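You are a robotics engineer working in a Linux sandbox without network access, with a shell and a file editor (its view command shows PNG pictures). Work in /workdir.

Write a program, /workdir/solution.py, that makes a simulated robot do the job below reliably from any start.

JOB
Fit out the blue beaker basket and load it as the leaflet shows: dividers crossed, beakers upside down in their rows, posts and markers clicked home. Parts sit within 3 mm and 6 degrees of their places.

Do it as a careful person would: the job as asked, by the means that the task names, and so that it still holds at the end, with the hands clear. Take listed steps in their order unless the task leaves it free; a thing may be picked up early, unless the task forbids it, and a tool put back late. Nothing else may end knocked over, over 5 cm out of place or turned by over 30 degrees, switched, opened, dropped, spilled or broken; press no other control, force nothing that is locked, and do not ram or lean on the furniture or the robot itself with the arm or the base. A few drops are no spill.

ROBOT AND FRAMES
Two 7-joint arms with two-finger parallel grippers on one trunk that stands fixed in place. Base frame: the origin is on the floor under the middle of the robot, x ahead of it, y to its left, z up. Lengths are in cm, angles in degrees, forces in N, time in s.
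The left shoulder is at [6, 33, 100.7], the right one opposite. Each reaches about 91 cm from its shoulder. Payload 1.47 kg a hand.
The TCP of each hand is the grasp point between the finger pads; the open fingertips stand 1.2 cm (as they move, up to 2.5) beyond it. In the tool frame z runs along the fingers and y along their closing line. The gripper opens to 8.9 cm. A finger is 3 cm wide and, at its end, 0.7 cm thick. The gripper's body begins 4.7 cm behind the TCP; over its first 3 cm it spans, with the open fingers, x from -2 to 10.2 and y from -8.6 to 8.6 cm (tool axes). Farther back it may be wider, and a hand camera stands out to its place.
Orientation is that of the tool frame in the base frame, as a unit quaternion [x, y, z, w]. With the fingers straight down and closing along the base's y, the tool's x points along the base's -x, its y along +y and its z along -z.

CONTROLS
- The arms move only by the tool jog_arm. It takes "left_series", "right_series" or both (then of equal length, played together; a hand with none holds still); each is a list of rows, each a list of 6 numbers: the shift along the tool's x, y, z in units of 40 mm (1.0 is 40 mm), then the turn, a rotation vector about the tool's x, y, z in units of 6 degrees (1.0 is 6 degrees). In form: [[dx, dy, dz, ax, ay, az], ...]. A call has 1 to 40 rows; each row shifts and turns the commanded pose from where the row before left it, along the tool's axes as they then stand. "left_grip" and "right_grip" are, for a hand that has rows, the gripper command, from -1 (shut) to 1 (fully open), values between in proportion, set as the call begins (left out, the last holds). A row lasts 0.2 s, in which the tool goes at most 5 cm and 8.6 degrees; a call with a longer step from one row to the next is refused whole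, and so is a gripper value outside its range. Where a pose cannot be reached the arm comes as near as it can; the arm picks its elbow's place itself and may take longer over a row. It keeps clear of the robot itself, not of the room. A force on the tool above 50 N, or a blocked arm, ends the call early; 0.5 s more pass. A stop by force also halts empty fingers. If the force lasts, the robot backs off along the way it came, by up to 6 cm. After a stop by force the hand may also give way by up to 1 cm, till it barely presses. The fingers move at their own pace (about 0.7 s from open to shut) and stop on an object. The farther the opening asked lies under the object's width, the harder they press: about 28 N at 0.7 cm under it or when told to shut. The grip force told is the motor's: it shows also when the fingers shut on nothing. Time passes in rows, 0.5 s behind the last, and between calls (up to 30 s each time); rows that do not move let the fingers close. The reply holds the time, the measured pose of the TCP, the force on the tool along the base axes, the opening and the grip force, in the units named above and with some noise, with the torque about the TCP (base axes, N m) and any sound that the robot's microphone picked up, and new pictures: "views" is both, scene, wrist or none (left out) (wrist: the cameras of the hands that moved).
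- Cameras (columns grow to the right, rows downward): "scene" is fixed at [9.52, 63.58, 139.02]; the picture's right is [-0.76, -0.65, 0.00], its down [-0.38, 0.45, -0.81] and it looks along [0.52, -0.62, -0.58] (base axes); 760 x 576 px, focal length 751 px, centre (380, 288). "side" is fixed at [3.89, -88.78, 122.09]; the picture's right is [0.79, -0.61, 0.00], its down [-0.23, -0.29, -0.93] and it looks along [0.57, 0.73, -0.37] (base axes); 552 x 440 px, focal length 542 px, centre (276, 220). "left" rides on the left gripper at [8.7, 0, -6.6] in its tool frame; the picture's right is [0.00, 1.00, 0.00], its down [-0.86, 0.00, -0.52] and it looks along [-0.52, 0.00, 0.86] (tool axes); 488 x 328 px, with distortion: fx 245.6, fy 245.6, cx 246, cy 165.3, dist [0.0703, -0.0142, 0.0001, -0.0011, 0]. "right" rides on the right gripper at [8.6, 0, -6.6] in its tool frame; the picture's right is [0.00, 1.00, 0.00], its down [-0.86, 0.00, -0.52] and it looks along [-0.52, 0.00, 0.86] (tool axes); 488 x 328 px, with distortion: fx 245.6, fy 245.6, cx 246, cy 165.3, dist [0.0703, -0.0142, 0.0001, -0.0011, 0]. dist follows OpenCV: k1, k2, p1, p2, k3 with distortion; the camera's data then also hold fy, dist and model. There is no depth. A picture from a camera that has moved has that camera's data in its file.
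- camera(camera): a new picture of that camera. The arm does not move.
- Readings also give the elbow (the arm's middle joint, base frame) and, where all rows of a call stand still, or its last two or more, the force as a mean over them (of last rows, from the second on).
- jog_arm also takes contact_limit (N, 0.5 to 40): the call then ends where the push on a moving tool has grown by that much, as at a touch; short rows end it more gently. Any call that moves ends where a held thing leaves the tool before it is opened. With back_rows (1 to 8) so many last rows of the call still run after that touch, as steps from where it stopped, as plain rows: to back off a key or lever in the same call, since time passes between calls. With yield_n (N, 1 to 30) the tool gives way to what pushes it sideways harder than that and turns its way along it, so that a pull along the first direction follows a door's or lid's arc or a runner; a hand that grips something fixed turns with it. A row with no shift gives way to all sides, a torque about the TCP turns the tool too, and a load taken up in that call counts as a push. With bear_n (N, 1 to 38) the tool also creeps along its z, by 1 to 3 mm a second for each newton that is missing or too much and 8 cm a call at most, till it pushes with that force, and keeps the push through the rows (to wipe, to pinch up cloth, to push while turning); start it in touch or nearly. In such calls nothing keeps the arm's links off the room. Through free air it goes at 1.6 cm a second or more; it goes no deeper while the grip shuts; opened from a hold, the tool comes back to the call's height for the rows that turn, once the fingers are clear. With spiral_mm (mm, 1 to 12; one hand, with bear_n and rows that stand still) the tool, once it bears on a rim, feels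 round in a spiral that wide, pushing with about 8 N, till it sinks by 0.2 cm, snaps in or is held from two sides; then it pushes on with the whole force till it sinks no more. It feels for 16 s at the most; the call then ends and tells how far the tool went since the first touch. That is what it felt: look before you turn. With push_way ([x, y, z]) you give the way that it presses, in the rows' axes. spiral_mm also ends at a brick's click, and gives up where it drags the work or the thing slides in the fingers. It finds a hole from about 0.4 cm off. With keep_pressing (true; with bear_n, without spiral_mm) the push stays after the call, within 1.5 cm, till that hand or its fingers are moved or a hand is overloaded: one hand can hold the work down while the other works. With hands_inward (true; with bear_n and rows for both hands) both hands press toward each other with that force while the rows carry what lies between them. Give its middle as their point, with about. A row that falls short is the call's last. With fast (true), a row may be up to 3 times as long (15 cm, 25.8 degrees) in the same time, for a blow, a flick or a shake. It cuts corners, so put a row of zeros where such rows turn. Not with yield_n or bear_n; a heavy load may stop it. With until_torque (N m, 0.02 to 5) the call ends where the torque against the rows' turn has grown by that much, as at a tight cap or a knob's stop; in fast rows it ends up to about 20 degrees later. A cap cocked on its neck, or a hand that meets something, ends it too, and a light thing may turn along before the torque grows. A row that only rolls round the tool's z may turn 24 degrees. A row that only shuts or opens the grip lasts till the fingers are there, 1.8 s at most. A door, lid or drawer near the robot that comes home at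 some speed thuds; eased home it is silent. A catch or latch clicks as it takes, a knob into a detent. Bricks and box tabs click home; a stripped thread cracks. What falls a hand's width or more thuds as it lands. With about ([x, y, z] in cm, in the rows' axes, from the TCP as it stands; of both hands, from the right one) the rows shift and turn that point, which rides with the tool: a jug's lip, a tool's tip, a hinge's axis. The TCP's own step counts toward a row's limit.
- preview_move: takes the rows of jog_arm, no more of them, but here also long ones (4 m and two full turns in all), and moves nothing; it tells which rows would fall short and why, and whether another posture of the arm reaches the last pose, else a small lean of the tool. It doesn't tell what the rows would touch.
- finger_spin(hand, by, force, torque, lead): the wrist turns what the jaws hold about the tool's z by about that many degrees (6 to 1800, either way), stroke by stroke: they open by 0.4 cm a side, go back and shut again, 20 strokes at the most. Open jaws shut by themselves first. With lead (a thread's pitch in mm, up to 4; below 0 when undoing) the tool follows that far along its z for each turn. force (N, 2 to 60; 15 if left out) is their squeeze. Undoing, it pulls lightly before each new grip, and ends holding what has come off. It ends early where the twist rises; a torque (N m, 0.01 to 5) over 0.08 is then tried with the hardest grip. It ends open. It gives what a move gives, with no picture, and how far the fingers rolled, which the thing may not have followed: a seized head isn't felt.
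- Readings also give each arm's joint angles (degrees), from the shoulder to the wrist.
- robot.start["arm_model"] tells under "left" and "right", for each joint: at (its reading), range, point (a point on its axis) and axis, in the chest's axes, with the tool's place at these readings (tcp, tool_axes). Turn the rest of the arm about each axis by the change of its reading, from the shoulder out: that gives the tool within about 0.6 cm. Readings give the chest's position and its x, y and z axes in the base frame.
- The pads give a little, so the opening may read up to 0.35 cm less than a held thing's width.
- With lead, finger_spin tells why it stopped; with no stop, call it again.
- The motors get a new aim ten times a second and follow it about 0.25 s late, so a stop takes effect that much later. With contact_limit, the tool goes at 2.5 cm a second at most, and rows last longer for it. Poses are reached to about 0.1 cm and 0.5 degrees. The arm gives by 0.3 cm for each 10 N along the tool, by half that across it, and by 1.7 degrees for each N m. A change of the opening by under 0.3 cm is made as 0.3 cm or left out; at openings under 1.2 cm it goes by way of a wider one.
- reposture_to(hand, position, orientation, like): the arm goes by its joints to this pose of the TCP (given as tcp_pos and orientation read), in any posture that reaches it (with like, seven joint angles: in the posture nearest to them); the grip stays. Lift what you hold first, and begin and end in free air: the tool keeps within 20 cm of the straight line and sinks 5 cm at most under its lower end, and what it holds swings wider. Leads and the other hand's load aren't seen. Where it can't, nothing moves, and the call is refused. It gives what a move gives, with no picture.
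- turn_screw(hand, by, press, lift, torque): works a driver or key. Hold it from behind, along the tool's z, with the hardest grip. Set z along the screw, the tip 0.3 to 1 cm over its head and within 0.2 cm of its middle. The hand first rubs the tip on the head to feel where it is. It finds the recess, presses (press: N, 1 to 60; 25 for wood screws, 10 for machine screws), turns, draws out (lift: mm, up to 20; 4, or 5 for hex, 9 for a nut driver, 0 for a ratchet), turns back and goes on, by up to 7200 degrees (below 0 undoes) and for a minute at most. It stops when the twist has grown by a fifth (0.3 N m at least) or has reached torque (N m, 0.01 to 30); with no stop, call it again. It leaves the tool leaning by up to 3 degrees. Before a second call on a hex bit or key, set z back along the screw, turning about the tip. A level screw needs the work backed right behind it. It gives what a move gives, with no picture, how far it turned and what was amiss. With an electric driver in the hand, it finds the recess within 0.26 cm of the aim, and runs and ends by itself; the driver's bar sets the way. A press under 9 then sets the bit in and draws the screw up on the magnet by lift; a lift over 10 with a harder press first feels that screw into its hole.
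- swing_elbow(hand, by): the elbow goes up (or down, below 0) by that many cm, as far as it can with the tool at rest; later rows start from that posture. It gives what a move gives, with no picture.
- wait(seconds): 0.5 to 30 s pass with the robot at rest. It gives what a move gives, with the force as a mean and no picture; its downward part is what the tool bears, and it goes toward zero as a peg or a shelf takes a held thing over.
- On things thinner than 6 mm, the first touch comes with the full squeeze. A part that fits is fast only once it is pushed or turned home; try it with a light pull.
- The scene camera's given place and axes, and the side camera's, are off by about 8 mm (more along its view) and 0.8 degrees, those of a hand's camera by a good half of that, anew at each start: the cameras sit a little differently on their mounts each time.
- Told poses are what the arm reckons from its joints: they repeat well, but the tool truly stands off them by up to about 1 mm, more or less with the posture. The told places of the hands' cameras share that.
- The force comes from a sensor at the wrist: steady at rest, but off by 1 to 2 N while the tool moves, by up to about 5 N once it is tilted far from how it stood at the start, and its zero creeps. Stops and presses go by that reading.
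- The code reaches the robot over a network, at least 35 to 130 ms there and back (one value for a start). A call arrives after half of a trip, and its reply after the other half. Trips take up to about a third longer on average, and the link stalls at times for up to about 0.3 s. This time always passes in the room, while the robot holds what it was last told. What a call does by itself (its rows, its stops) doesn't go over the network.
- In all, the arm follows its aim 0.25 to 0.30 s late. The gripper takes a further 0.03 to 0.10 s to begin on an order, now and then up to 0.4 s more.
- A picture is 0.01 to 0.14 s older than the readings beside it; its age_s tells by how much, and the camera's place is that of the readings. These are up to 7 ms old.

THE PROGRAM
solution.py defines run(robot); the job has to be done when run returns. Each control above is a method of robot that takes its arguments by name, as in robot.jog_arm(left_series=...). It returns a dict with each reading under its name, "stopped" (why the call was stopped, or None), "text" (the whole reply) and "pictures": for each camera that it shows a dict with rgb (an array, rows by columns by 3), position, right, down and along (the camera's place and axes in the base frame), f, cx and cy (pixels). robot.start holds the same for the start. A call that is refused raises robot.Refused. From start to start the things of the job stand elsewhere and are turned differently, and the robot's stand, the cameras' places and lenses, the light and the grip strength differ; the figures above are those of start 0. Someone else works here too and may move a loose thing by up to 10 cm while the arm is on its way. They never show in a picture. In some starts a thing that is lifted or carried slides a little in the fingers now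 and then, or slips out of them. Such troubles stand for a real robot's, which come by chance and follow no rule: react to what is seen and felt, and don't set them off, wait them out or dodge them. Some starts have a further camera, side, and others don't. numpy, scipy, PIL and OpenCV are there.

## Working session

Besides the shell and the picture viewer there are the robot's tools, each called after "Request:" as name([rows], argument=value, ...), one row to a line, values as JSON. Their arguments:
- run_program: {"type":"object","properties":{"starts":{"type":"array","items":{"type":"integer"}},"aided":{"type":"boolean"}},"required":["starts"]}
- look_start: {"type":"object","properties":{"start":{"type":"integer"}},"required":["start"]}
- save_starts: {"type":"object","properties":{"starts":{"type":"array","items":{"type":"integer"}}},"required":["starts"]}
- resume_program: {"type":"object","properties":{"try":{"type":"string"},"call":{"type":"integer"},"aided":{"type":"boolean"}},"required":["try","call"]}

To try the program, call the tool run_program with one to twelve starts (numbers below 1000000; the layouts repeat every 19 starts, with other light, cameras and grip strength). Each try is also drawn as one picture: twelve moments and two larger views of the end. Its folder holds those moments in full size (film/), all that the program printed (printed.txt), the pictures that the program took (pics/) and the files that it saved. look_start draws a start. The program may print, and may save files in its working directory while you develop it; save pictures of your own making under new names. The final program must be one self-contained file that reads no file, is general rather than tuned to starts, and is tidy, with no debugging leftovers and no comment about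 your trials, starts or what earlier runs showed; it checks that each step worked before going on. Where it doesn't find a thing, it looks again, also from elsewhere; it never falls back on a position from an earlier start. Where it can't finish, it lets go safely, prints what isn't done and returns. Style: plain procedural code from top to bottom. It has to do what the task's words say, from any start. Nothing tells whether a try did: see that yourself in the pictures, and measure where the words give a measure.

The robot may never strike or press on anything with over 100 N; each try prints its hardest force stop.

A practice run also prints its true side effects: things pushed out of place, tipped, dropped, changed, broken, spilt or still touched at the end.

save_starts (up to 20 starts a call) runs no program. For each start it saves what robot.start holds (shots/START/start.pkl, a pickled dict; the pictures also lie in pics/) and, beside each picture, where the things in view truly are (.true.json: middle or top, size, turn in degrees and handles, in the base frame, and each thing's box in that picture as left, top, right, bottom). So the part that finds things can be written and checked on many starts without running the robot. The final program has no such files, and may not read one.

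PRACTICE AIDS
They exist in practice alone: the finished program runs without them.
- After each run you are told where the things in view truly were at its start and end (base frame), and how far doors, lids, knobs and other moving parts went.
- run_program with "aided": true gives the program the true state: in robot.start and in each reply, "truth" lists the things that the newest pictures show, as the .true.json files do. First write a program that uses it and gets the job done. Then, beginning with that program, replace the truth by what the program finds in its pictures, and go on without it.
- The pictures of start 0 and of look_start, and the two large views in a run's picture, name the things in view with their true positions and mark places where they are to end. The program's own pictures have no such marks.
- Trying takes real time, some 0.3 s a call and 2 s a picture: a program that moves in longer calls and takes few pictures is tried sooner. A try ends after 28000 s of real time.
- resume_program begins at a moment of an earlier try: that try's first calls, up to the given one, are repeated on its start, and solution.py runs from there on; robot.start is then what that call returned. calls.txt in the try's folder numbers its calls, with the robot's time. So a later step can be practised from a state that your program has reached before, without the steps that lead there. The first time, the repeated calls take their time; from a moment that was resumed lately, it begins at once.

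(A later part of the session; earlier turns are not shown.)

```bash
cd /workdir && cat src/f_look.py
```

```text
# ---------------------------------------------------------------- looking about

# Views of a hand's camera: the point that it faces, told from the basket's middle, its distance, yaw and pitch.
BASKET_VIEWS = {"right": ((0, 0, 36, -25, -10), (0, 0, 28, -15, 15), (0, 0, 33, -130, -5)),
                "left": ((0, 0, 36, 0, -10), (0, 0, 28, 10, 15), (0, 0, 33, 110, -5))}
TABLE_VIEWS = {"left": ((-2, 28, 40, 95, -10), (-8, 24, 40, 25, -10), (8, 24, 36, 25, 0)),
               "right": ((-4, -33, 36, -100, -5), (-5, -34, 36, -35, 0))}
OVERVIEWS = {"right": ((0, 0, 38, -25, -10), (0, 0, 36, -130, -5)), "left": ((0, 0, 38, 10, -10), (0, 0, 36, 110, -5))}


def look_about(job, views, swing=0, above=TALLEST):
    """Take pictures from some views, keeping above anything unknown that may stand on the table."""
    pictures = []
    blanket = new_thing("blanket", shift(z=job["level"]), [box((0, 150), (-150, 150), (-9, above))])
    job["things"].append(blanket)
    for hand in views:
        park(job, other(hand))
        for x, y, distance, yaw, pitch in views[hand]:
            go_and_face(job, hand, job["centre"] + (x, y, 0), distance, yaw + swing, pitch)
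            pictures.append(snap(job, hand))
    job["things"] = without(job["things"], blanket)
    return pictures


def look_around(job, point, distance, swing=0, above=TALLEST):
    """Take pictures of a point on the table from several sides."""
    x, y = point[:2] - job["centre"][:2]
    near, far = HANDS if point[1] > 0 else HANDS[::-1]
    side = 1 if near == "left" else -1
    views = {far: [(x, y, distance, -30 * side, 0)] if abs(point[1]) < 25 else [],
             near: [(x, y, distance, yaw * side, pitch) for yaw, pitch in ((-70, 0), (25, -15), (115, 0))]}
    return look_about(job, views, swing, above)


def measure_basket(job, pictures, guess):
    """Calibrate the hand cameras on the basket. Gives its pose, or None if the pictures don't agree on one."""
    balance_colours(job, guess, pictures)
    for picture in pictures:
        develop(job, picture)
    if not all(seat_camera(job, hand, [picture for picture in pictures if picture["camera"] == hand]) for hand in HANDS):
        return None
    sightings = []
    for picture in pictures:
        develop(job, picture)
        basket = new_thing("basket", guess)
        match = fit(basket, [picture], [], (1, 1, 1, 1, 1, 2), (6, 4, 3, 2, 2)) if sightings else 0
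        pose, match = (basket["pose"], match) if match > 0.75 else basket_in(picture, guess)
        if match > 0.7:
            sightings.append((picture, pose))
            guess = pose
    if len(sightings) < 5:
        return None
    pose, mismatch = calibrate(job, sightings)
    for picture in pictures:
        develop(job, picture)
    return pose if mismatch < 5 else None


def stands_upright(marker, pictures, things):
    """Whether the pictures bear out that a marker stands on its open end. If not, it needs a closer look."""
    trial, views = dict(marker), showing(marker, pictures, things, 30)
    if len(views) > 1:
        settle(trial, views, things)
    return len(views) > 1 and lean(trial["pose"]) < 6


def survey(job):
    """Find the basket, the scenery and the parts. Tells whether the basket was found."""
    pictures = [new_picture(job, camera, shot) for camera, shot in job["robot"].start["pictures"].items()]
    for attempt in range(4):
        guess = rough_basket(pictures)
        job["centre"], job["level"] = guess[:3, 3], guess[2, 3]
        table = shift(*job["centre"]) @ shift(-24, 44, 0)
        job["things"] = [new_thing("wall", table), new_thing("leaflet", table @ shift(25, -57, 0))]
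        if attempt == 0:
            park(job, "left", 50)
            park(job, "right", 300)
        pictures = look_about(job, BASKET_VIEWS, 15 * attempt)
        pose = measure_basket(job, pictures, guess)
        if pose is not None:
            job["basket"] = new_thing("basket", pose)
            job["centre"], job["level"] = pose[:3, 3].copy(), pose[2, 3]
            pictures += look_about(job, TABLE_VIEWS)
            job["things"] = [job["basket"]] + find_scenery(job["basket"], pictures)
            job["table"] = job["things"][1]
            for kind in PARTS:
                search_upright(job, kind, pictures, missing(job, kind), 0.3)
            groups = [[thing for thing in loose(job) if family(thing["kind"]) == name] for name in STANDS]
            job["things"] += [stand_under(group) for group in groups if len(group) > 1]
            for marker in [thing for thing in loose(job) if thing["kind"] in MARKERS]:
                if not stands_upright(marker, pictures, without(job["things"], marker)):
                    forget(job, marker)
            find_all_fallen(job, pictures, 200)
            return True
        pictures = pictures[-2:] + [snap(job, "scene")]
    return False


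def loose(job, kind=None):
    """The known parts that aren't in their places yet."""
    fitted = [place["thing"] for place in job["places"]]
    return [thing for thing in without(job["things"], *fitted) if thing["kind"] in PARTS and kind in (None, thing["kind"])]


def missing(job, kind):
    """How many parts of a kind have not been found."""
    return sum(place["kind"] == kind for place in job["places"]) - sum(thing["kind"] == kind for thing in job["things"])


def vacate(job, thing):
    for place in job["places"]:
        if place["thing"] is thing:
            place["thing"] = None


def forget(job, thing):
    vacate(job, thing)
    job["things"] = without(job["things"], thing)
    job["last seen"][thing["kind"]] = position(thing)


def goal_of(job, place):
    return job["basket"]["pose"] @ place["pose"]


def misplacement(job, thing, place):
    """How far a part's middle is from its place, and by how much it is turned out of it."""
    goal = goal_of(job, place)
    angles = [apart(goal[:3, 2], thing["pose"][:3, 2])]
    if thing["kind"] in DIVIDERS:
        angles.append(90 - abs(90 - apart(goal[:3, 0], thing["pose"][:3, 0])))
    return np.linalg.norm(position(thing) - apply(goal, middle(thing))), max(angles)


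def set_basket(job, pose):
    """The basket has a new pose, and so has all that is in it."""
    move = pose @ inverse(job["basket"]["pose"])
    for thing in [job["basket"]] + [place["thing"] for place in job["places"] if place["thing"] is not None]:
        thing["pose"] = move @ thing["pose"]


def follow_basket(job, pictures):
    """Bring the basket's pose up to date from some pictures. Tells whether they show it about where it was."""
    others = without(job["things"], job["basket"])
    basket = dict(job["basket"])
    match = fit(basket, pictures, others, (0.5, 0.5, 0, 0, 0, 1), (6, 4, 2, 2))
    rim = quality(new_thing("basket", basket["pose"], basket["shape"][GRID_BARS:]), pictures, others)
    if match + rim < 0.8 or rim < 0.4:
        return False
    set_basket(job, basket["pose"])
    return True


def find_basket_again(job, pictures):
    """Look for the basket within a hand's length of where it was. Tells whether it was found."""
    if not follow_basket(job, pictures):
        pose = best_pose(BASKET_BLOCK, around(job["basket"]["pose"], 14, 1.0, range(-40, 41, 5)), pictures, [], 0.9)
        model = new_thing("basket", pose)
        poses = around(pose, 2.5, 0.25, range(-4, 5, 2))
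        tries = [new_thing("basket", pose) for pose in peaks(poses, evidence(model, poses, pictures, [], 0.2), 0.9, 6)]
        marks = [fit(basket, pictures, [], (1, 1, 0, 0, 0, 2), (4, 3, 2, 2)) for basket in tries]
        if marks:
            set_basket(job, tries[np.argmax(marks)]["pose"])
    return follow_basket(job, pictures)


def check_known(job, pictures):
    """Measure anew the parts that a knock can move, and forget those that are no longer where they were."""
    movable = loose(job) + [place["thing"] for place in job["places"] if place["thing"] and place["kind"] in BEAKERS]
    for thing in movable:
        others, trial = without(job["things"], thing), dict(thing)
        if len(showing(thing, pictures, others, 12)) > 1:
            spread = (0.4, 0.4, 0.03, 0, 0, 1.0) if "fallen" not in thing else (0.3, 0.3, 0.2, 2, 2, 2)
            if fit(trial, pictures, others, spread, (6, 4, 2, 2)) * body_likeness(trial, pictures, others) < 0.3:
                forget(job, thing)
            else:
                thing["pose"] = trial["pose"]


def check_beakers(job):
    """A beaker fills a place if it stands well within the limits there."""
    for place in job["places"]:
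        if place["kind"] in BEAKERS:
            limit = 0.2 if place["thing"] is None and place["tries"] < 3 else 0.26
            place["thing"] = next((thing for thing in job["things"] if thing["kind"] == place["kind"]
                                   and np.all(np.less(misplacement(job, thing, place), (limit, 4)))), None)


def find_fallen(job, kind, pictures, radius):
    """Search some pictures for a part that has fallen, and make sure of it from close by. Tells whether it was found."""
    tried = []
    for mark, thing in search_fallen(job, kind, pictures, job["last seen"].get(kind, job["centre"]), radius):
        spot = position(thing)
        if mark > 0.15 and len(tried) < 2 and all(np.linalg.norm(spot - earlier) > 6 for earlier in tried):
            tried.append(spot)
            top = apply(thing["pose"], part_skin(kind))[:, 2].max() - job["level"]
            distance = {"divider": 30, "marker": 17}.get(family(kind), 23) + spot[2] - job["level"]
            close = look_around(job, spot, distance, 45, top + 1)
            views = close + showing(thing, pictures, job["things"], 12)[:3]
            for mark, found in search_fallen(job, kind, views, spot, HEIGHT[kind] + (10 if kind in DIVIDERS else 2))[:1]:
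                if mark > 0.37:
                    settle(found, close, job["things"])
                    standing = kind not in DIVIDERS and lean(found["pose"]) < 6
                    found["pose"] = shift(*position(found) - middle(found)) if standing else found["pose"]
                    job["things"].append({**found, "fallen": True})
                    return True
    return False


def find_all_fallen(job, pictures, radius):
    for kind in PARTS:
        while missing(job, kind) and find_fallen(job, kind, pictures, radius):
            pass


def look_again(job, near, swing=0):
    """Things aren't where they were: look for them near a point, and then all over the table."""
    pictures = look_about(job, OVERVIEWS, swing, 16)
    find_basket_again(job, pictures)
    pictures = look_around(job, near, 36, swing, 16) + pictures
    for radius in (22, 200):
        if radius > 100:
            pictures += look_about(job, TABLE_VIEWS, swing, 16)
        check_known(job, pictures)
        for kind in PARTS:
            if missing(job, kind) and kind not in MARKERS:
                search_upright(job, kind, pictures, missing(job, kind), 0.5)
        find_all_fallen(job, pictures, radius)
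        if not any(missing(job, kind) for kind in PARTS):
            break
    check_beakers(job)
```

```bash
cd /workdir && cat src/e_plan.py
```

```text
# ---------------------------------------------------------------- planning grips

# How high above its place a part is held for a last look, and how far off the hand stops before it takes one.
HOVER = {"divider": 6.8, "beaker": 6.8, "post": 4.0, "marker": 4.0}
APPROACH = 6.5
# For round parts: how far from an end the fingers cross the axis, how far their tips reach beyond it, and how far
# they may stand to one side of it. The first of each is the best.
ROUND_GRIPS = {"beaker": ((1.8, 0.9), (0.9,), ()),
               "post": ((2.8, 1.2), (1.1, 0.5, 0.0), (-0.5, 0.5)),
               "marker": ((0.7, 0.4), (0.7, 0.35, 0.0), (-0.35, 0.35, -0.7, 0.7))}


def places():
    """What goes where in the basket's frame, in the leaflet's order."""
    wanted = [("white divider", shift(x, 0, FLOOR) @ turn("z", 90)) for x in (GROOVE, -GROOVE)]
    wanted += [("yellow divider", shift(0, y, FLOOR)) for y in (-GROOVE, GROOVE)]
    wanted += [(kind, shift(x, y, FLOOR)) for kind, x in zip(BEAKERS, (CELL, 0, -CELL)) for y in (-CELL, 0, CELL)]
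    wanted += [("post", shift(x, y, POST_FOOT)) for x in (SOCKET, -SOCKET) for y in (-SOCKET, SOCKET)]
    wanted += [(kind, shift(STUD_X, y, TAB_TOP)) for kind, y in zip(MARKERS, (-STUD_Y, STUD_Y))]
    return [{"kind": kind, "pose": pose, "thing": None, "tries": 0} for kind, pose in wanted]


def round_holds(kind):
    """Ways to take a round part across its axis: the pose of the point between the fingertips, a cost,
    and whether the part can be put into the basket so."""
    depths, beyonds, asides = ROUND_GRIPS[family(kind)]
    top = HEIGHT[kind]
    heights = {top - depths[0]: 0, top - depths[1]: 0.9, top / 2: 0.3, depths[0]: 0.4, depths[1]: 1.0}
    for pitch, height, (rank, beyond) in itertools.product(range(-180, 180, 5), heights, enumerate(beyonds)):
        placing = abs(pitch) <= 60 and height >= top / 2
        if placing and (rank == 0 or abs(pitch) >= 30) or pitch % 15 == 0:
            for aside in (0,) + (asides if abs(pitch) <= 45 and rank == 0 and height > top / 2 else ()):
                tips = shift(aside, 0, height) @ pointing(0, pitch) @ shift(z=beyond)
                yield tips, heights[height] + 0.5 * rank + 0.7 * abs(aside), placing


def divider_holds(kind):
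    """Ways to take a divider, told as for a round part: by its faces over any edge, or by its two long edges."""
    top = HEIGHT[kind]
    edges = [(shift(x, 0, top), abs(x) / 3, abs(x) <= 2) for x in (0, -2, 2, -6.5, 6.5, -9.5, 9.5)]
    edges += [(upside_down(kind) @ shift(x, 0, top), 0.3 + abs(x) / 8, False) for x in (0, -3.5, 3.5, -7, 7, -10, 10)]
    edges += [(shift(12.03 * way, 0, top / 2) @ turn("y", 90 * way), 1.5, False) for way in (-1, 1)]
    for (edge, cost, placing), (depth, shallow) in itertools.product(edges, ((3.0, 0), (1.2, 0.9), (0.2, 2.0))):
        for pitch in range(-45, 46, 5 if placing else 15):
            yield edge @ shift(z=-depth) @ pointing(0, pitch) @ shift(z=1.1), cost + shallow, placing and depth > 1
    for x, side, pitch, beyond in itertools.product((0, -3.5, 3.5, -7, 7, -10, 10), (-90, 90), range(-40, 41, 20), (1.3, 0.45)):
        yield shift(x, 0, top / 2) @ turn("x", side) @ pointing(0, pitch) @ shift(z=beyond), 1.5 - beyond / 2, False


@functools.cache
def grips(kind):
    """All the ways to take a part. Each has the tool's pose in the part's frame, and the fingers' widths."""
    found = []
    for tips, cost, placing in (divider_holds if kind in DIVIDERS else round_holds)(kind):
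        local = apply(inverse(tips), part_skin(kind))
        between = local[(np.abs(local[:, 0]) < 1.4) & (local[:, 2] < 0)]
        width = round(2 * np.abs(between[:, 1]).max(), 1)
        pose = tips @ shift(z=-fingertips(width))
        if between[:, 2].min() > -6.0 and clearances([pose], PALM_SKIN, [new_thing(kind, np.eye(4))])[0] > 0.6:
            found.append({"pose": pose, "width": width, "open": round(max(width + 1.3, 2.2), 1), "cost": cost, "placing": placing})
    return found


@functools.cache
def twists(kind, step=10):
    """The turns about its own axis that leave a part as it was."""
    return np.array([turn("z", angle) for angle in range(0, 360, 180 if kind in DIVIDERS else step)])


def backed(tools, by):
    """Tool poses drawn back from what they grip: as nearly straight up as open fingers can slide along it."""
    tools = np.array(tools)
    closing = tools[..., :3, 1]
    way = (0, 0, 1) - closing * closing[..., 2:] - 2 * np.abs(closing[..., 2:]) * tools[..., :3, 2]
    tools[..., :3, 3] += by * unit(way)
    return tools


def tilt_cost(tools):
    tilt = apart(tools[..., :3, 2], np.array((0, 0, -1)))
    return np.where(tilt < 62, 0.5 * (tilt / 28) ** 2, np.inf)


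def stances(job, hand, thing, poses, grip, things, tight=False):
    """The ways for a hand to come to a grip on a part that has one of some poses, and to go again. If it is `tight`,
    the fingertips may touch what it lies on. Gives the part's pose turned to suit each, its cost, and the wrist's roll."""
    poses = (np.asarray(poses)[:, None] @ twists(thing["kind"])).reshape(-1, 4, 4)
    tools = poses @ grip["pose"]
    lever = poses[:, :3, :3] @ (middle(thing) - apply(grip["pose"], (0, 0, fingertips(grip["width"]) - 1)))
    costs = (tilt_cost(tools) + 0.15 * np.linalg.norm(lever[:, :2], axis=1)
             + np.maximum(arm_cost(job, hand, tools), arm_cost(job, hand, backed(tools, APPROACH))))
    for failed in job["failed"][hand]:
        distances = np.linalg.norm(tools[:, :3, 3] - failed[:3, 3], axis=1)
        costs += (distances < 4) + 3 * ((distances < 1.5) & (np.abs(tools[:, :3, 1] @ failed[:3, 1]) > 0.9))
    points, room = hand_skin(grip["open"]), np.full(len(tools), 9.0)
    first, least = (0.4, 0.08) if tight else (0, 0.25)
    for some, back, rise in [(points[::9], first, 0)] + [(points, back, 0) for back in (first, 1.5, 3.5, APPROACH)] + [(points, APPROACH, 3)]:
        left = np.isfinite(costs) & (room > least)
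        if left.any():
            room[left] = np.minimum(room[left], clearances(raised(backed(tools[left], back), rise), some, things, 1.3))
    costs = costs + np.where(room > least, np.maximum(1.3 - room, 0) ** 2, np.inf)
    usable = np.isfinite(costs)
    return poses[usable], costs[usable], arm_strain(job, hand, tools)[3][usable]


def least_tilt_cost(kind, poses, grip):
    return tilt_cost(np.asarray(poses)[:, None] @ twists(kind) @ grip["pose"]).min()


def ways_to_take(job, hand, thing, grip, things):
    """The stances for taking a part as it lies; they are kept until the next step of the work."""
    key = hand, id(grip), thing["pose"].tobytes(), sum(known["pose"] for known in things).tobytes()
    if key not in job["stances"]:
        job["stances"][key] = stances(job, hand, thing, [thing["pose"]], grip, without(things, thing), "fallen" in thing)
    return job["stances"][key]


def plan_move(job, choices, goals, things, hands=HANDS, placing=True):
    """The best way for one hand to take one of some parts and set it down at one of some poses, or None."""
    best, kind = {"cost": np.inf}, choices[0]["kind"]
    at_goal = things if len(choices) > 1 else without(things, choices[0])
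    bounds = [(grip["cost"] + least_tilt_cost(kind, [thing["pose"] for thing in choices], grip), least_tilt_cost(kind, goals, grip), grip)
              for grip in grips(kind) if grip["placing"] or not placing]
    for (to_take, to_put, grip), hand in itertools.product(sorted(bounds, key=lambda bound: bound[0] + bound[1]), hands):
        if to_take + to_put + 0.5 >= best["cost"]:
            break
        if len(choices) == 1 and not len(ways_to_take(job, hand, choices[0], grip, things)[0]):
            continue
        ends, end_costs, end_rolls = stances(job, hand, choices[0], goals, grip, at_goal, not placing)
        for thing in choices if len(ends) and to_take + end_costs.min() < best["cost"] else ():
            starts, start_costs, rolls = ways_to_take(job, hand, thing, grip, things)
            costs = (grip["cost"] + (start_costs + np.abs(rolls - present_roll(job, hand)) / 900)[:, None] + end_costs
                     + np.abs(rolls[:, None] - end_rolls) / 200 + np.linalg.norm(ends[:, :3, 3] - position(thing), axis=1) / 100)
            if costs.size and costs.min() < best["cost"]:
                first, last = np.unravel_index(costs.argmin(), costs.shape)
                best = {"cost": costs.min(), "hand": hand, "thing": thing, "grip": grip, "start": starts[first], "end": ends[last]}
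    return best if np.isfinite(best["cost"]) else None


def picks(job, thing, things):
    """All the ways to pick a part up, the best first."""
    found = []
    for grip, hand in itertools.product(grips(thing["kind"]), HANDS):
        if np.isfinite(least_tilt_cost(thing["kind"], [thing["pose"]], grip)):
            starts, costs, _ = ways_to_take(job, hand, thing, grip, things)
            if len(costs):
                found.append({"cost": grip["cost"] + costs.min(), "hand": hand, "thing": thing, "grip": grip,
                              "start": starts[costs.argmin()]})
    return sorted(found, key=lambda pick: pick["cost"])


def finishing_grips(job, hand, thing, goal):
    """The best grips with which a hand can put a part into its place, each with the whole cost of that."""
    found = []
    for grip in grips(thing["kind"]):
        if grip["placing"] and least_tilt_cost(thing["kind"], [goal], grip) < 1.4:
            costs = stances(job, hand, thing, [goal], grip, without(job["things"], thing))[1]
            if len(costs):
                found.append((grip["cost"] + costs.min(), grip))
    return sorted(found, key=lambda pair: pair[0])[:40]


def second_grips(kind, held, width, offers):
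    """Of some grips and their costs, those that the other hand can take on a part while the first holds it with the
    tool's pose `held` in the part's frame. Gives each with its pose turned to suit, the best first."""
    giver, found = [hand_at(held, width)], []
    for cost, grip in offers:
        tools = twists(kind, 30) @ grip["pose"]
        angles = apart(tools[:, :3, 2], held[:3, 2])
        room = np.where(np.abs(angles - 90) < 26, 9.0, 0)
        for step, ahead, away in ((9, 0, 0), (1, 0, 0), (1, 2, 0), (1, 4.5, 0), (1, 0, 2), (1, 0, 4.5)):
            left = room > 0.6
            if left.any():
                moved = shift(*(away * held[:3, 2])) @ tools[left] @ shift(z=-ahead)
                room[left] = np.minimum(room[left], clearances(moved, hand_skin(grip["open"])[::step], giver))
        costs = cost + 2 * np.maximum(1.6 - room, 0) ** 2 + ((angles - 85) / 25) ** 2
        found += [(costs[k], {**grip, "pose": tools[k]}) for k in np.flatnonzero(room > 0.6)]
    return sorted(found, key=lambda pair: pair[0])


def meetings(job, thing, tools):
    """Poses low over the table at which both hands can hold a part, given their poses in its frame; the best first."""
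    left, right = (tools[hand][:3, 2] for hand in HANDS)
    up, side = -unit(left + right), unit(right - left)
    frame = shift(*(tools["left"][:3, 3] + tools["right"][:3, 3]) / 2)
    frame[:3, :3] = np.c_[np.cross(side, up), side, up]
    choices = np.array(list(itertools.product((9, 15, 21), (-24, -12, 0, 12, 24), (7, 10, 13, 16, 19, 23), (-30, 0, 30), (0, -15))))
    poses = np.array([shift(job["table"]["pose"][0, 3] + x, y, job["level"] + z) @ turn("z", yaw) @ turn("y", pitch)
                      for x, y, z, yaw, pitch in choices]) @ inverse(frame)
    costs = choices[:, 2] / 6 + np.abs(choices[:, 3]) / 60 + np.abs(choices[:, 4]) / 30 + np.abs(choices[:, 0] - 15) / 12
    for hand in HANDS:
        costs += tilt_cost(poses @ tools[hand]) / 3
        costs += np.maximum(*(arm_cost(job, hand, poses @ tools[hand] @ shift(z=-back)) for back in (0, APPROACH)))
    points = np.concatenate([apply(tools[hand], hand_skin(6.0)[::3]) for hand in HANDS] + [part_skin(thing["kind"])[::3]])
    for k in np.argsort(costs)[:np.isfinite(costs).sum()]:
        if clearances([poses[k]], points, without(job["things"], thing))[0] > 2.2:
            yield poses[k]


def plan_pass(job, hand, thing, held, width, finishing, twice):
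    """A grip for the other hand on a part that this one holds, with which it can put the part into its place or,
    with `twice`, hand it back for that. Gives the cost and the grip, or None."""
    kind = thing["kind"]
    offers = [(grip["cost"], grip) for grip in grips(kind) if grip["cost"] < 1.3][::3] if twice else finishing[other(hand)]
    for cost, grip in second_grips(kind, held, width, offers)[:12]:
        if next(meetings(job, thing, {hand: held, other(hand): grip["pose"]}), None) is not None:
            if not twice or plan_pass(job, other(hand), thing, grip["pose"], grip["open"], finishing, False):
                return cost, grip
    return None


def plan_relay(job, thing, goal):
    """A way to pick a part up from which it can be passed from hand to hand and then put into its place, or None."""
    ways, best = picks(job, thing, job["things"]), {"cost": np.inf}
    finishing = {hand: finishing_grips(job, hand, thing, goal) for hand in HANDS if ways}
    for twice, count in ((False, 30), (True, 5)):
        for way in [way for way in ways if finishing[way["hand"] if twice else other(way["hand"])]][:count]:
            if way["cost"] + 5 * twice < best["cost"]:
                passed = plan_pass(job, way["hand"], thing, way["grip"]["pose"], way["grip"]["open"], finishing, twice)
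                if passed and way["cost"] + passed[0] + 5 * twice < best["cost"]:
                    best = {**way, "cost": way["cost"] + passed[0] + 5 * twice, "finishing": finishing}
    return best if np.isfinite(best["cost"]) else None


def spots(job, thing):
    """Some free level places on the tray and the table for a part to stand on, the most open ones first."""
    poses = on_table(job, 2.5, 0)
    inset = apply(inverse(job["table"]["pose"]), poses[:, :3, 3])
    poses = poses[(inset[:, 0] > 4) & (np.abs(inset[:, 1] + TABLE_LENGTH / 2) < TABLE_LENGTH / 2 - 7)]
    for tray in [thing for thing in job["things"] if thing["kind"] == "tray"]:
        poses = np.r_[poses, [tray["pose"] @ shift(x, y) for x in (-9, 0, 9) for y in (-8.2, 0, 8.2)]]
    others, radius = without(job["things"], thing), max(thing["shape"][0]["high"][0] + 0.4, 2.5)
    column = skin([revolved([(radius, 0.2), (radius + 1, 4), (radius + 1, 10)], sides=12)], 1.5)
    poses = poses[clearances(poses, column, others) > 0.1]
    openness = np.minimum(gaps(poses[:, :3, 3] + (0, 0, 5), without(others, job["table"]), 12), 12)
    to_edge = np.minimum(apply(inverse(job["table"]["pose"]), poses[:, :3, 3])[:, 0], 10)
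    return peaks(poses, 20 + openness + to_edge - np.linalg.norm(poses[:, :3, 3] - position(thing), axis=1) / 8, 7, 10)


def plan_aside(job, thing, goal=None, later=None):
    """A way to stand a beaker or a marker on a free spot. If there is a goal, it has to be able to go there from that
    spot, among the things as they are or as they will be `later`."""
    free = spots(job, thing) if thing["kind"] in BEAKERS + MARKERS else []
    for _ in range(3):
        plan = plan_move(job, [thing], free, job["things"], placing=False) if free else None
        if not plan or goal is None:
            return plan
        if plan_move(job, [new_thing(thing["kind"], plan["end"])], [goal], without(later or job["things"], thing)):
            return plan
        free = [spot for spot in free if np.linalg.norm(spot[:3, 3] - plan["end"][:3, 3]) > 9]
    return None


def plan_laying(job, thing):
    """A way to lay a round part on its side on an open spot, with its top toward the robot."""
    radius = thing["shape"][0]["high"][0]
    goals = [shift(*spot[:3, 3]) @ shift(z=radius) @ turn("z", yaw) @ turn("y", 90) @ shift(*-middle(thing))
             for spot in spots(job, thing)[:3] for yaw in (150, 180, 210)]
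    return plan_move(job, [thing], goals, job["things"], placing=False) if goals and thing["kind"] not in DIVIDERS else None
```

```bash
cd /workdir && cat src/d_find.py; cat dev/tq.sh; cat dev/m1.py; cat dev/ends.py
```

```text
# ---------------------------------------------------------------- finding things

# How high above the table the parts wait, on their rack, tray or holder.
REST = {"divider": 0.6, "beaker": 0.4, "post": 0.6, "marker": 0.2}
STANDS = {"divider": "rack", "beaker": "tray", "post": "holder"}
VOXEL = 0.6
BASKET_BLOCK = new_thing("basket", None, [box((-WALL_OUT, WALL_OUT), (-WALL_OUT, WALL_OUT), (0, WALL_TOP))])


def rough_basket(pictures):
    """Where the basket stands, to about a centimetre, anywhere in front of the robot."""
    pose = best_pose(BASKET_BLOCK, around(shift(55, 0, 74), 30, 2.0, range(-20, 21, 10), (-3, 0, 3)), pictures, [], 1.5)
    return best_pose(BASKET_BLOCK, around(pose, 3, 0.75, range(-9, 10, 3), range(-3, 4)), pictures, [], 0.9)


def basket_in(picture, guess):
    """The basket's pose as one picture alone shows it, and the quality of that match."""
    poses = around(guess, 3.0, 0.25, range(-4, 5, 2), (-1.5, -1, -0.5, 0, 0.5, 1, 1.5))
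    scores = evidence(new_thing("basket", guess), poses, [picture], [], 0.2)
    tries = [new_thing("basket", pose) for pose in [guess] + peaks(poses, scores, 0.9, 6)]
    marks = [fit(basket, [picture], [], (1, 1, 1, 1, 1, 2), (4, 3, 2, 2)) for basket in tries]
    return tries[np.argmax(marks)]["pose"], max(marks)


def balance_colours(job, basket, pictures):
    """Scale each camera's colours so that the table in front of the basket has its usual colour."""
    strip = apply(basket, list(itertools.product((-19, -18, -17, -16), (-11, -10, -4, -2, 0, 2, 4, 10, 11), (0,))))
    for camera in {picture["camera"] for picture in pictures}:
        seen = np.concatenate([colours_at(p, strip, "raw") for p in pictures if p["camera"] == camera])
        if np.isfinite(seen[:, 0]).sum() > 8:
            job["balance"][camera] = TABLE_RGB / np.nanmedian(seen, 0)


def seat_camera(job, hand, pictures):
    """Find where a hand's camera sits by the open fingertips, which show at the same place in all its pictures.
    Tells whether they show well enough for that."""
    pad = opening(job, hand) / 2
    tips = new_thing("fingers", np.eye(4), [box((-1.4, 1.5), (side * pad, side * (pad + thick)), zs, 0.15) for side in (-1, 1)
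                                            for thick, zs in ((0.76, (-0.6, 0.98)), (0.88, (-2.2, -0.6)))])
    views = [{**picture, "pose": job["mount"][hand], "own": []} for picture in pictures]
    poses = around(np.eye(4), 1.4, 0.2, (0,), np.arange(-1.8, 1.9, 0.2))
    tries = [{**tips, "pose": pose} for pose in peaks(poses, evidence(tips, poses, views, [], 0.2), 0.7, 6)]
    marks = [fit(trial, views, [], (1, 1, 1, 0, 0, 0), (4, 3, 2, 2)) for trial in tries]
    if max(marks, default=0) < 0.55:
        return False
    job["mount"][hand] = inverse(tries[np.argmax(marks)]["pose"]) @ job["mount"][hand]
    return True


def calibrate(job, sightings):
    """From the basket as it appears in pictures from several sides, find its true pose, and how each hand
    camera is turned about the fingertips. Also tells the worst mismatch, in standard errors."""
    first = shift(*sightings[0][1][:3, 3]) @ turn("z", heading(sightings[0][1]))

    def mismatch(x):
        basket = first @ nudge(np.r_[x[:3], 0, 0, x[3]])
        errors = [x[4:] / np.tile((0.03, 0.02, 0.03, 0.4, 0.4, 0.4), 2)]
        for picture, seen in sightings:
            step = nudge(x[4:].reshape(2, 6)[HANDS.index(picture["camera"])])
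            corrected = picture["tool"] @ step @ inverse(picture["tool"]) @ seen
            errors.append(as_step(inverse(basket) @ corrected) / (0.06, 0.06, 0.06, 0.12, 0.12, 0.1))
        return np.concatenate(errors)

    x = least_squares(mismatch, np.zeros(16), loss="soft_l1", f_scale=2.0).x
    for hand, step in zip(HANDS, x[4:].reshape(2, 6)):
        job["mount"][hand] = nudge(step) @ job["mount"][hand]
    return first @ nudge(np.r_[x[:3], 0, 0, x[3]]), np.abs(mismatch(x)[12:]).max()


def find_scenery(basket, pictures):
    """The table, the wall behind it and the leaflet, each looked for where it belongs beside the basket."""
    level = shift(*basket["pose"][:3, 3])
    table = new_thing("table", level @ shift(-22, 44, 0))
    fit(table, pictures, [basket], (3, 3, 0, 0, 0, 2), (20, 12, 6, 3, 2))
    page = new_thing("leaflet", table["pose"] @ shift(25, -59.5, 0), LEAFLET_PAGE)
    page["pose"] = best_pose(page, around(page["pose"], 8, 1.0, (-6, -3, 0, 3, 6)), pictures, [], 0.9)
    fit(page, pictures, [basket], (2, 2, 0, 0, 0, 2), (8, 5, 3, 2))
    return [table, new_thing("wall", table["pose"]), new_thing("leaflet", page["pose"])]


def on_table(job, step, rise):
    """Upright poses all over the table, at some height above it."""
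    centre = job["table"]["pose"] @ shift(TABLE_DEPTH / 2, -TABLE_LENGTH / 2, rise)
    poses = around(centre, TABLE_LENGTH / 2, step)
    return poses[np.abs(apply(inverse(centre), poses[:, :3, 3])[:, 0]) < TABLE_DEPTH / 2]


def stand_under(parts):
    """The rack, tray or holder on which some parts wait in their rows."""
    feet = np.array([part["pose"][:3, 3] for part in parts])
    steps = (feet[:, None] - feet) @ (1, 1j, 0)
    yaw = np.degrees(np.angle((steps[np.abs(steps) < 10] ** 4).sum())) / 4
    return new_thing(STANDS[family(parts[0]["kind"])], shift(*feet.mean(0)) @ turn("z", yaw))


def body_likeness(thing, pictures, things, image="rgb"):
    """How much of a thing's visible surface has its colour, or is rated high for it."""
    points = apply(thing["pose"], body_points(thing, 200))
    others = without(things, thing)
    seen = np.concatenate([colours_at(picture, points[~hidden(points, picture, others)], image) for picture in pictures])
    seen = seen[np.isfinite(seen[:, 0])]
    return float((likeness(thing["kind"], seen) if image == "rgb" else seen[:, 0]).sum() / (len(seen) + 5))


def search_upright(job, kind, pictures, count, least):
    """Look all over the table for parts of a kind that stand upright and aren't known yet. Up to `count` of them,
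    with a mark of `least` or more, join the known things."""
    step, turning = (0.8, 5.0) if kind in DIVIDERS else (1.0, 0.0) if kind in BEAKERS else (0.5, 0.0)
    model = new_thing(kind, None, SHAPES[kind][:1])
    poses = on_table(job, step, REST[family(kind)])
    solids = [thing for thing in job["things"] if thing["kind"] not in SCENERY + tuple(STANDS.values())]
    high = poses[:, :3, 3] + (0, 0, 0.8 * HEIGHT[kind])
    suits = np.array([likeness(kind, colours_at(picture, high)) for picture in pictures])
    poses = poses[(suits.max(0) > 0.7) & (gaps(poses[:, :3, 3] + (0, 0, 0.8), solids) > (2.0 if turning else 0.5))]
    if turning:
        poses = (poses[:, None] @ [turn("z", angle) for angle in np.arange(0, 180, turning)]).reshape(-1, 4, 4)
        for reach in (-10, 10):
            high = (poses @ (reach, 0, 0.8 * HEIGHT[kind], 1))[:, :3]
            poses = poses[np.max([likeness(kind, colours_at(picture, high)) for picture in pictures], 0) > 0.7]
    scores = evidence(model, poses, pictures, job["things"], 0.75 * step)
    tries = []
    for pose in peaks(poses, scores, 2.0, 2 * count + 4):
        near = around(pose, step, step / 3, np.unique((-0.4 * turning, 0, 0.4 * turning)))
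        thing = {**model, "pose": best_pose(model, near, pictures, job["things"], 0.3)}
        match = fit(thing, pictures, job["things"], (1, 1, 0.3 if kind in MARKERS else 0.05, 0, 0, turning))
        tries.append((match * body_likeness(thing, pictures, job["things"]), thing))
    found = []
    for mark, thing in sorted(tries, key=lambda pair: -pair[0]):
        inside = apply(thing["pose"], skin(thing["shape"]) * (0.9, 0.5, 0.8) + (0, 0, 0.8))
        if len(found) < count and mark > least and gaps(inside, solids + found).min() > (1.0 if turning else 0.0):
            found.append(new_thing(kind, thing["pose"]))
    job["things"] += found
    return found


def rate_pixels(job, kind, picture):
    """Rate each pixel of a picture by how well it suits a kind of part; lower where a known thing explains it."""
    rows, columns = picture["rgb"].shape[:2]
    pixels = np.stack(np.meshgrid(np.arange(1.0, columns, 3), np.arange(1.0, rows, 3)), -1)
    lens = np.c_[np.diag(np.r_[picture["focal"], 0])[:, :2], np.r_[picture["centre"], 1]]
    flat = cv2.undistortPoints(pixels.reshape(-1, 1, 2), lens, np.array(picture["dist"], float))[:, 0]
    rays, eye = np.c_[flat, np.ones(len(flat))] @ picture["pose"][:3, :3].T, picture["pose"][:3, 3]
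    ends = eye + rays * (job["level"] - eye[2]) / np.minimum(rays[:, 2:], -0.1)

    def spread(mask):
        mask = cv2.dilate(mask.reshape(pixels.shape[:2]).astype(np.float32), np.ones((2, 2)))
        return cv2.resize(mask, (columns, rows))

    off_table = spread(gaps(ends - (0, 0, 1), [job["table"]]) > 0)
    explained = np.maximum(likeness("table", picture["rgb"]), off_table)
    for known in {thing["kind"] for thing in job["things"]} - set(SCENERY):
        covered = hidden(ends, {**picture, "own": []}, [thing for thing in job["things"] if thing["kind"] == known])
        explained = np.maximum(explained, spread(covered) * likeness(known, picture["rgb"]))
    picture["rating"] = np.dstack([likeness(kind, picture["rgb"]) * (1 - 0.6 * explained)] * 3).astype(np.float32)


def rate_space(job, pictures, near, radius):
    """A grid of points over the table, and for each how well the pictures that show it agree on a high rating.
    Points that are far from `near` count for less, and those inside known things count against."""
    axes = np.arange(-1.5, TABLE_DEPTH + 2, VOXEL), np.arange(-TABLE_LENGTH - 1.5, 2, VOXEL), np.arange(-0.9, 19, VOXEL)
    grid = apply(job["table"]["pose"], np.stack(np.meshgrid(*axes, indexing="ij"), -1))
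    points = grid.reshape(-1, 3)
    nearness = 1 / (1 + (np.linalg.norm(points[:, :2] - near[:2], axis=1) / radius) ** 6)
    close = np.flatnonzero(nearness > 0.1)
    ratings = np.array([colours_at(picture, points[close], "rating")[:, 0] for picture in pictures])
    likely = (ratings > 0.5).sum(0) > 1
    shown = np.array([np.isfinite(rating[likely]) & ~hidden(points[close[likely]], picture, job["things"])
                      for rating, picture in zip(ratings, pictures)])
    votes = np.zeros(len(points))
    votes[close[likely]] = ((np.nansum(ratings[:, likely] * shown, 0) + 0.3) / (shown.sum(0) + 1)) ** 2
    votes[close[gaps(points[close], job["things"], 0.1) < -0.35]] = -1
    return grid, (votes * nearness).reshape(grid.shape[:-1])


def jostle(poses, centre, count, distance, angle, chance):
    """Some poses, and for each several more that are shifted and turned a little about the part's middle."""
    steps = nudge(chance.normal(size=(count * len(poses), 6)) * np.r_[[distance] * 3, angle])
    return np.r_[poses, np.repeat(poses, count, 0) @ shift(*centre) @ steps @ shift(*-centre)]


def best_of_each_spot(poses, centre, scores, each, count):
    """The best poses, but only a few of those that put the part's middle at about the same spot."""
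    order = np.argsort(-scores)
    spots = np.unique(np.round(apply_each(poses[order], centre[None])[:, 0] / 2.5), axis=0, return_inverse=True)[1].ravel()
    by_spot = np.argsort(spots, kind="stable")
    rank = np.empty(len(spots), int)
    rank[by_spot] = np.arange(len(spots)) - np.searchsorted(spots[by_spot], spots[by_spot])
    return poses[order[rank < each][:count]]


def search_fallen(job, kind, pictures, near, radius):
    """Look for a part that may lie in any way: first where its colour fills enough space, then where its
    outline shows. Gives the candidates, each with a mark, the best first."""
    model, chance = new_thing(kind, None), job["chance"]
    body, centre = body_points(model, 40), middle(model)
    angles = np.array((12.0, 3.0, 3.0) if kind in DIVIDERS else (9.0, 9.0, 0.0))
    for picture in pictures:
        rate_pixels(job, kind, picture)
    grid, votes = rate_space(job, pictures, near, radius)
    to_grid = np.diag([1 / VOXEL] * 3 + [1]) @ inverse(shift(*grid[0, 0, 0]) @ turn("z", heading(job["table"]["pose"])))

    def filling(poses):
        cells = np.clip(np.round(apply_each(to_grid @ poses, body)).astype(int), 0, np.array(votes.shape) - 1)
        return votes[cells[..., 0], cells[..., 1], cells[..., 2]].mean(1)

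    weights = np.maximum(votes, 1e-3).ravel() ** 3
    poses = np.tile(np.eye(4), (60000, 1, 1))
    poses[:, :3, :3] = Rotation.random(len(poses), chance).as_matrix()
    poses[:, :3, 3] = (chance.choice(grid.reshape(-1, 3), len(poses), p=weights / weights.sum())
                       - np.einsum("nij,nj->ni", poses[:, :3, :3], chance.choice(body, len(poses))))
    for size in (2.0, 1.3, 0.8):
        poses = jostle(best_of_each_spot(poses, centre, filling(poses), 60, 3000), centre, 10, 0.5 * size, angles * size, chance)
    poses = best_of_each_spot(poses, centre, filling(poses), 150, 3000)
    for probe, each, count in ((0.6, 15, 120), (0.45, 10, 70), (0.3, 6, 40), (0.25, 3, 0)):
        scores = evidence(model, poses, pictures, job["things"], probe) * np.clip(filling(poses) + 0.3, 0, 0.8)
        poses = best_of_each_spot(poses, centre, scores, each, count or 8)
        poses = jostle(poses, centre, 12, 0.7 * probe, angles * probe * 1.5, chance) if count else poses
    tries = []
    for pose, flip in itertools.product(poses, (np.eye(4), upside_down(kind))):
        thing = new_thing(kind, pose @ flip)
        match = fit(thing, pictures, job["things"], np.r_[1, 1, 1, angles], (6, 4, 3, 2, 2), thing["pose"] @ shift(*centre))
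        if gaps(apply(thing["pose"], body), job["things"]).min() > -0.5:
            tries.append((match * body_likeness(thing, pictures, job["things"], "rating"), thing))
    return sorted(tries, key=lambda pair: -pair[0])


def slots_shown(divider, pictures, things):
    """How clearly some pictures show a divider's slots where its pose has them; below 0 if they show none."""
    heights = (3.6, 4.2, 4.8) if divider["kind"] == "white divider" else (0.6, 1.2, 1.8)
    spots = np.array(list(itertools.product((-GROOVE, GROOVE), (-0.25, 0.25), heights)))
    lines = apply(divider["pose"], spots[:, None] + np.outer((-0.75, 0.75, -0.3, -0.15, 0, 0.15, 0.3), (1, 0, 0)))
    total = 0.0
    for picture in pictures:
        seen = colours_at(picture, lines)
        shown = ~hidden(lines.reshape(-1, 3), picture, things + [divider]).reshape(len(lines), -1).any(1)
        ridge = np.minimum(contrast(seen[:, 2:], seen[:, :1]), contrast(seen[:, 2:], seen[:, 1:2])).max(1)
        total += (np.sqrt(ridge) - 0.3)[shown & np.isfinite(seen).all((1, 2))].sum()
    return total


def hole_shown(marker, picture, things):
    """Above 0 if the marker's end that faces a camera is dark in its middle, or plain, just as its pose has it."""
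    facing = unit(apply(inverse(marker["pose"]), picture["pose"][:3, 3]) - middle(marker))[2]
    circle = np.array([(np.cos(angle), np.sin(angle), 0) for angle in np.arange(12) * np.pi / 6])
    points = apply(marker["pose"], np.r_[0.2 * circle, 0.68 * circle] + (0, 0, HEIGHT[marker["kind"]] * (facing > 0)))
    seen = colours_at(picture, points).mean(1)
    if not np.isfinite(seen).all() or hidden(points, picture, things).any():
        return 0.0
    darkness = np.clip(1 - np.median(seen[:12]) / np.median(seen[12:]), 0.08, 0.45)
    return (0.16 - darkness) * np.sign(facing) * np.clip(4 * abs(facing) - 0.4, 0, 1)


def marker_mark(marker, pose, pictures, things):
    """How well some close pictures, each by itself, show a marker turned as in a pose."""
    marks = []
    for picture in pictures:
        trial = {**marker, "pose": pose}
        marks.append(fit(trial, [picture], things, (0.15, 0.15, 0.1, 0, 0, 0), (4, 2)) + hole_shown(trial, picture, things))
    return np.mean(marks)


def settle(thing, pictures, things):
    """The outline of a divider or a marker leaves open which way it lies: its openings tell that. A marker may stand
    on either end, lie in any direction or, less likely, be propped up on something."""
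    if thing["kind"] in DIVIDERS:
        poses = [thing["pose"], thing["pose"] @ upside_down(thing["kind"])]
        thing["pose"] = max(poses, key=lambda pose: slots_shown({**thing, "pose": pose}, pictures, things))
    elif thing["kind"] in MARKERS:
        ways = [(0, 0), (180, 0), *itertools.product((90,), range(0, 360, 15)), *itertools.product((25, 55, 125, 155), range(0, 360, 30))]
        poses = [shift(*position(thing)) @ turn("z", yaw) @ turn("y", tip) @ shift(*-middle(thing)) for tip, yaw in ways]
        propped = np.array([tip % 90 > 0 for tip, _ in ways])
        best = np.argmax([marker_mark(thing, pose, pictures, things) for pose in poses] - 0.06 * propped)
        thing["pose"] = poses[best]
        fit(thing, pictures, things, (0.3, 0.3, 0.3, 8 * propped[best], 8 * propped[best], 3), (4, 3, 2))


def showing(thing, pictures, things, least):
    """The pictures that show more than some samples of a thing's outline."""
    return [picture for picture in pictures if len(outline(thing, picture, things)[0]) > least]
#!/bin/bash
/workdir/dev/tr.sh "$@" | sed 's/! preview_move.*hand would fall short.*(row [0-9]*: /PV /; s/; short by.*//' | awk '{k=$3 $4 $5 $6 $7 $8 $9; if($3=="PV" && k==p) next; p=k; print}' | grep -v " known \|  *pics\? " | cut -c1-170
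exec(open('dev/mock.py').read())
for run in ('015_start74',):
    L=runlog(run)
    for i,e in enumerate(L[2]):
        if e['who']!='take': continue
        job,p=restore(L,i); job['robot']=Mock(job)
        place=next(q for q in job['places'] if q['thing'] is None)
        if not loose(job,place['kind']): continue
        t0=time.time()
        plan=plan_move(job,loose(job,place['kind']),[goal_of(job,place)],job['things'],(p['camera'],))
        if not plan: print(run,i,'no plan'); continue
        h=plan['hand']; th=plan['thing']; th['pose']=plan['start']; g=plan['grip']
        park(job,other(h)); set_fingers(job,h,g['open']); a=travel(job,h,backed(th['pose']@g['pose'],APPROACH)); glide(job,h,[th['pose']@g['pose']])
        close_on(job,h,th,g); set_fingers(job,h,g['width']); glide(job,h,[raised(job['aim'][h],3)]); job['robot'].path=[]; r0=job['robot'].rows
        b=carry(job,h,raised(plan['end'],HOVER[family(th['kind'])])); P=np.array(job['robot'].path or [position(th)])
        ins=apply(inverse(job['table']['pose']),P)
        print(run,i,th['kind'],a,b,'rows',job['robot'].rows-r0,'inset %.1f..%.1f min %.1f  zmax %.1f'%(ins[0,0],ins[-1,0],ins[:,0].min(),ins[:,2].max()-HEIGHT[th['kind']]/2),'t %.1f'%(time.time()-t0))
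import sys,glob,cv2,numpy as np
# last front views (left camera overview) of each run of a batch
ims=[]
for d in sorted(glob.glob('/workdir/runs/%s_*'%sys.argv[1])):
    fs=sorted(glob.glob(d+'/pics/*left*.png'))
    e=cv2.imread(fs[-2])[::-1,::-1]; e=cv2.resize(e,None,fx=1.3,fy=1.3,interpolation=cv2.INTER_CUBIC)
    e=np.clip(255*(e/255.)**.75,0,255).astype(np.uint8)
    cv2.putText(e,d.split('_')[-1],(5,20),0,.7,(0,255,255),2); ims.append(e)
c=3
while len(ims)%c: ims.append(np.zeros_like(ims[0]))
cv2.imwrite('/workdir/v/a.png',np.vstack([np.hstack(ims[k:k+c]) for k in range(0,len(ims),c)]))
```

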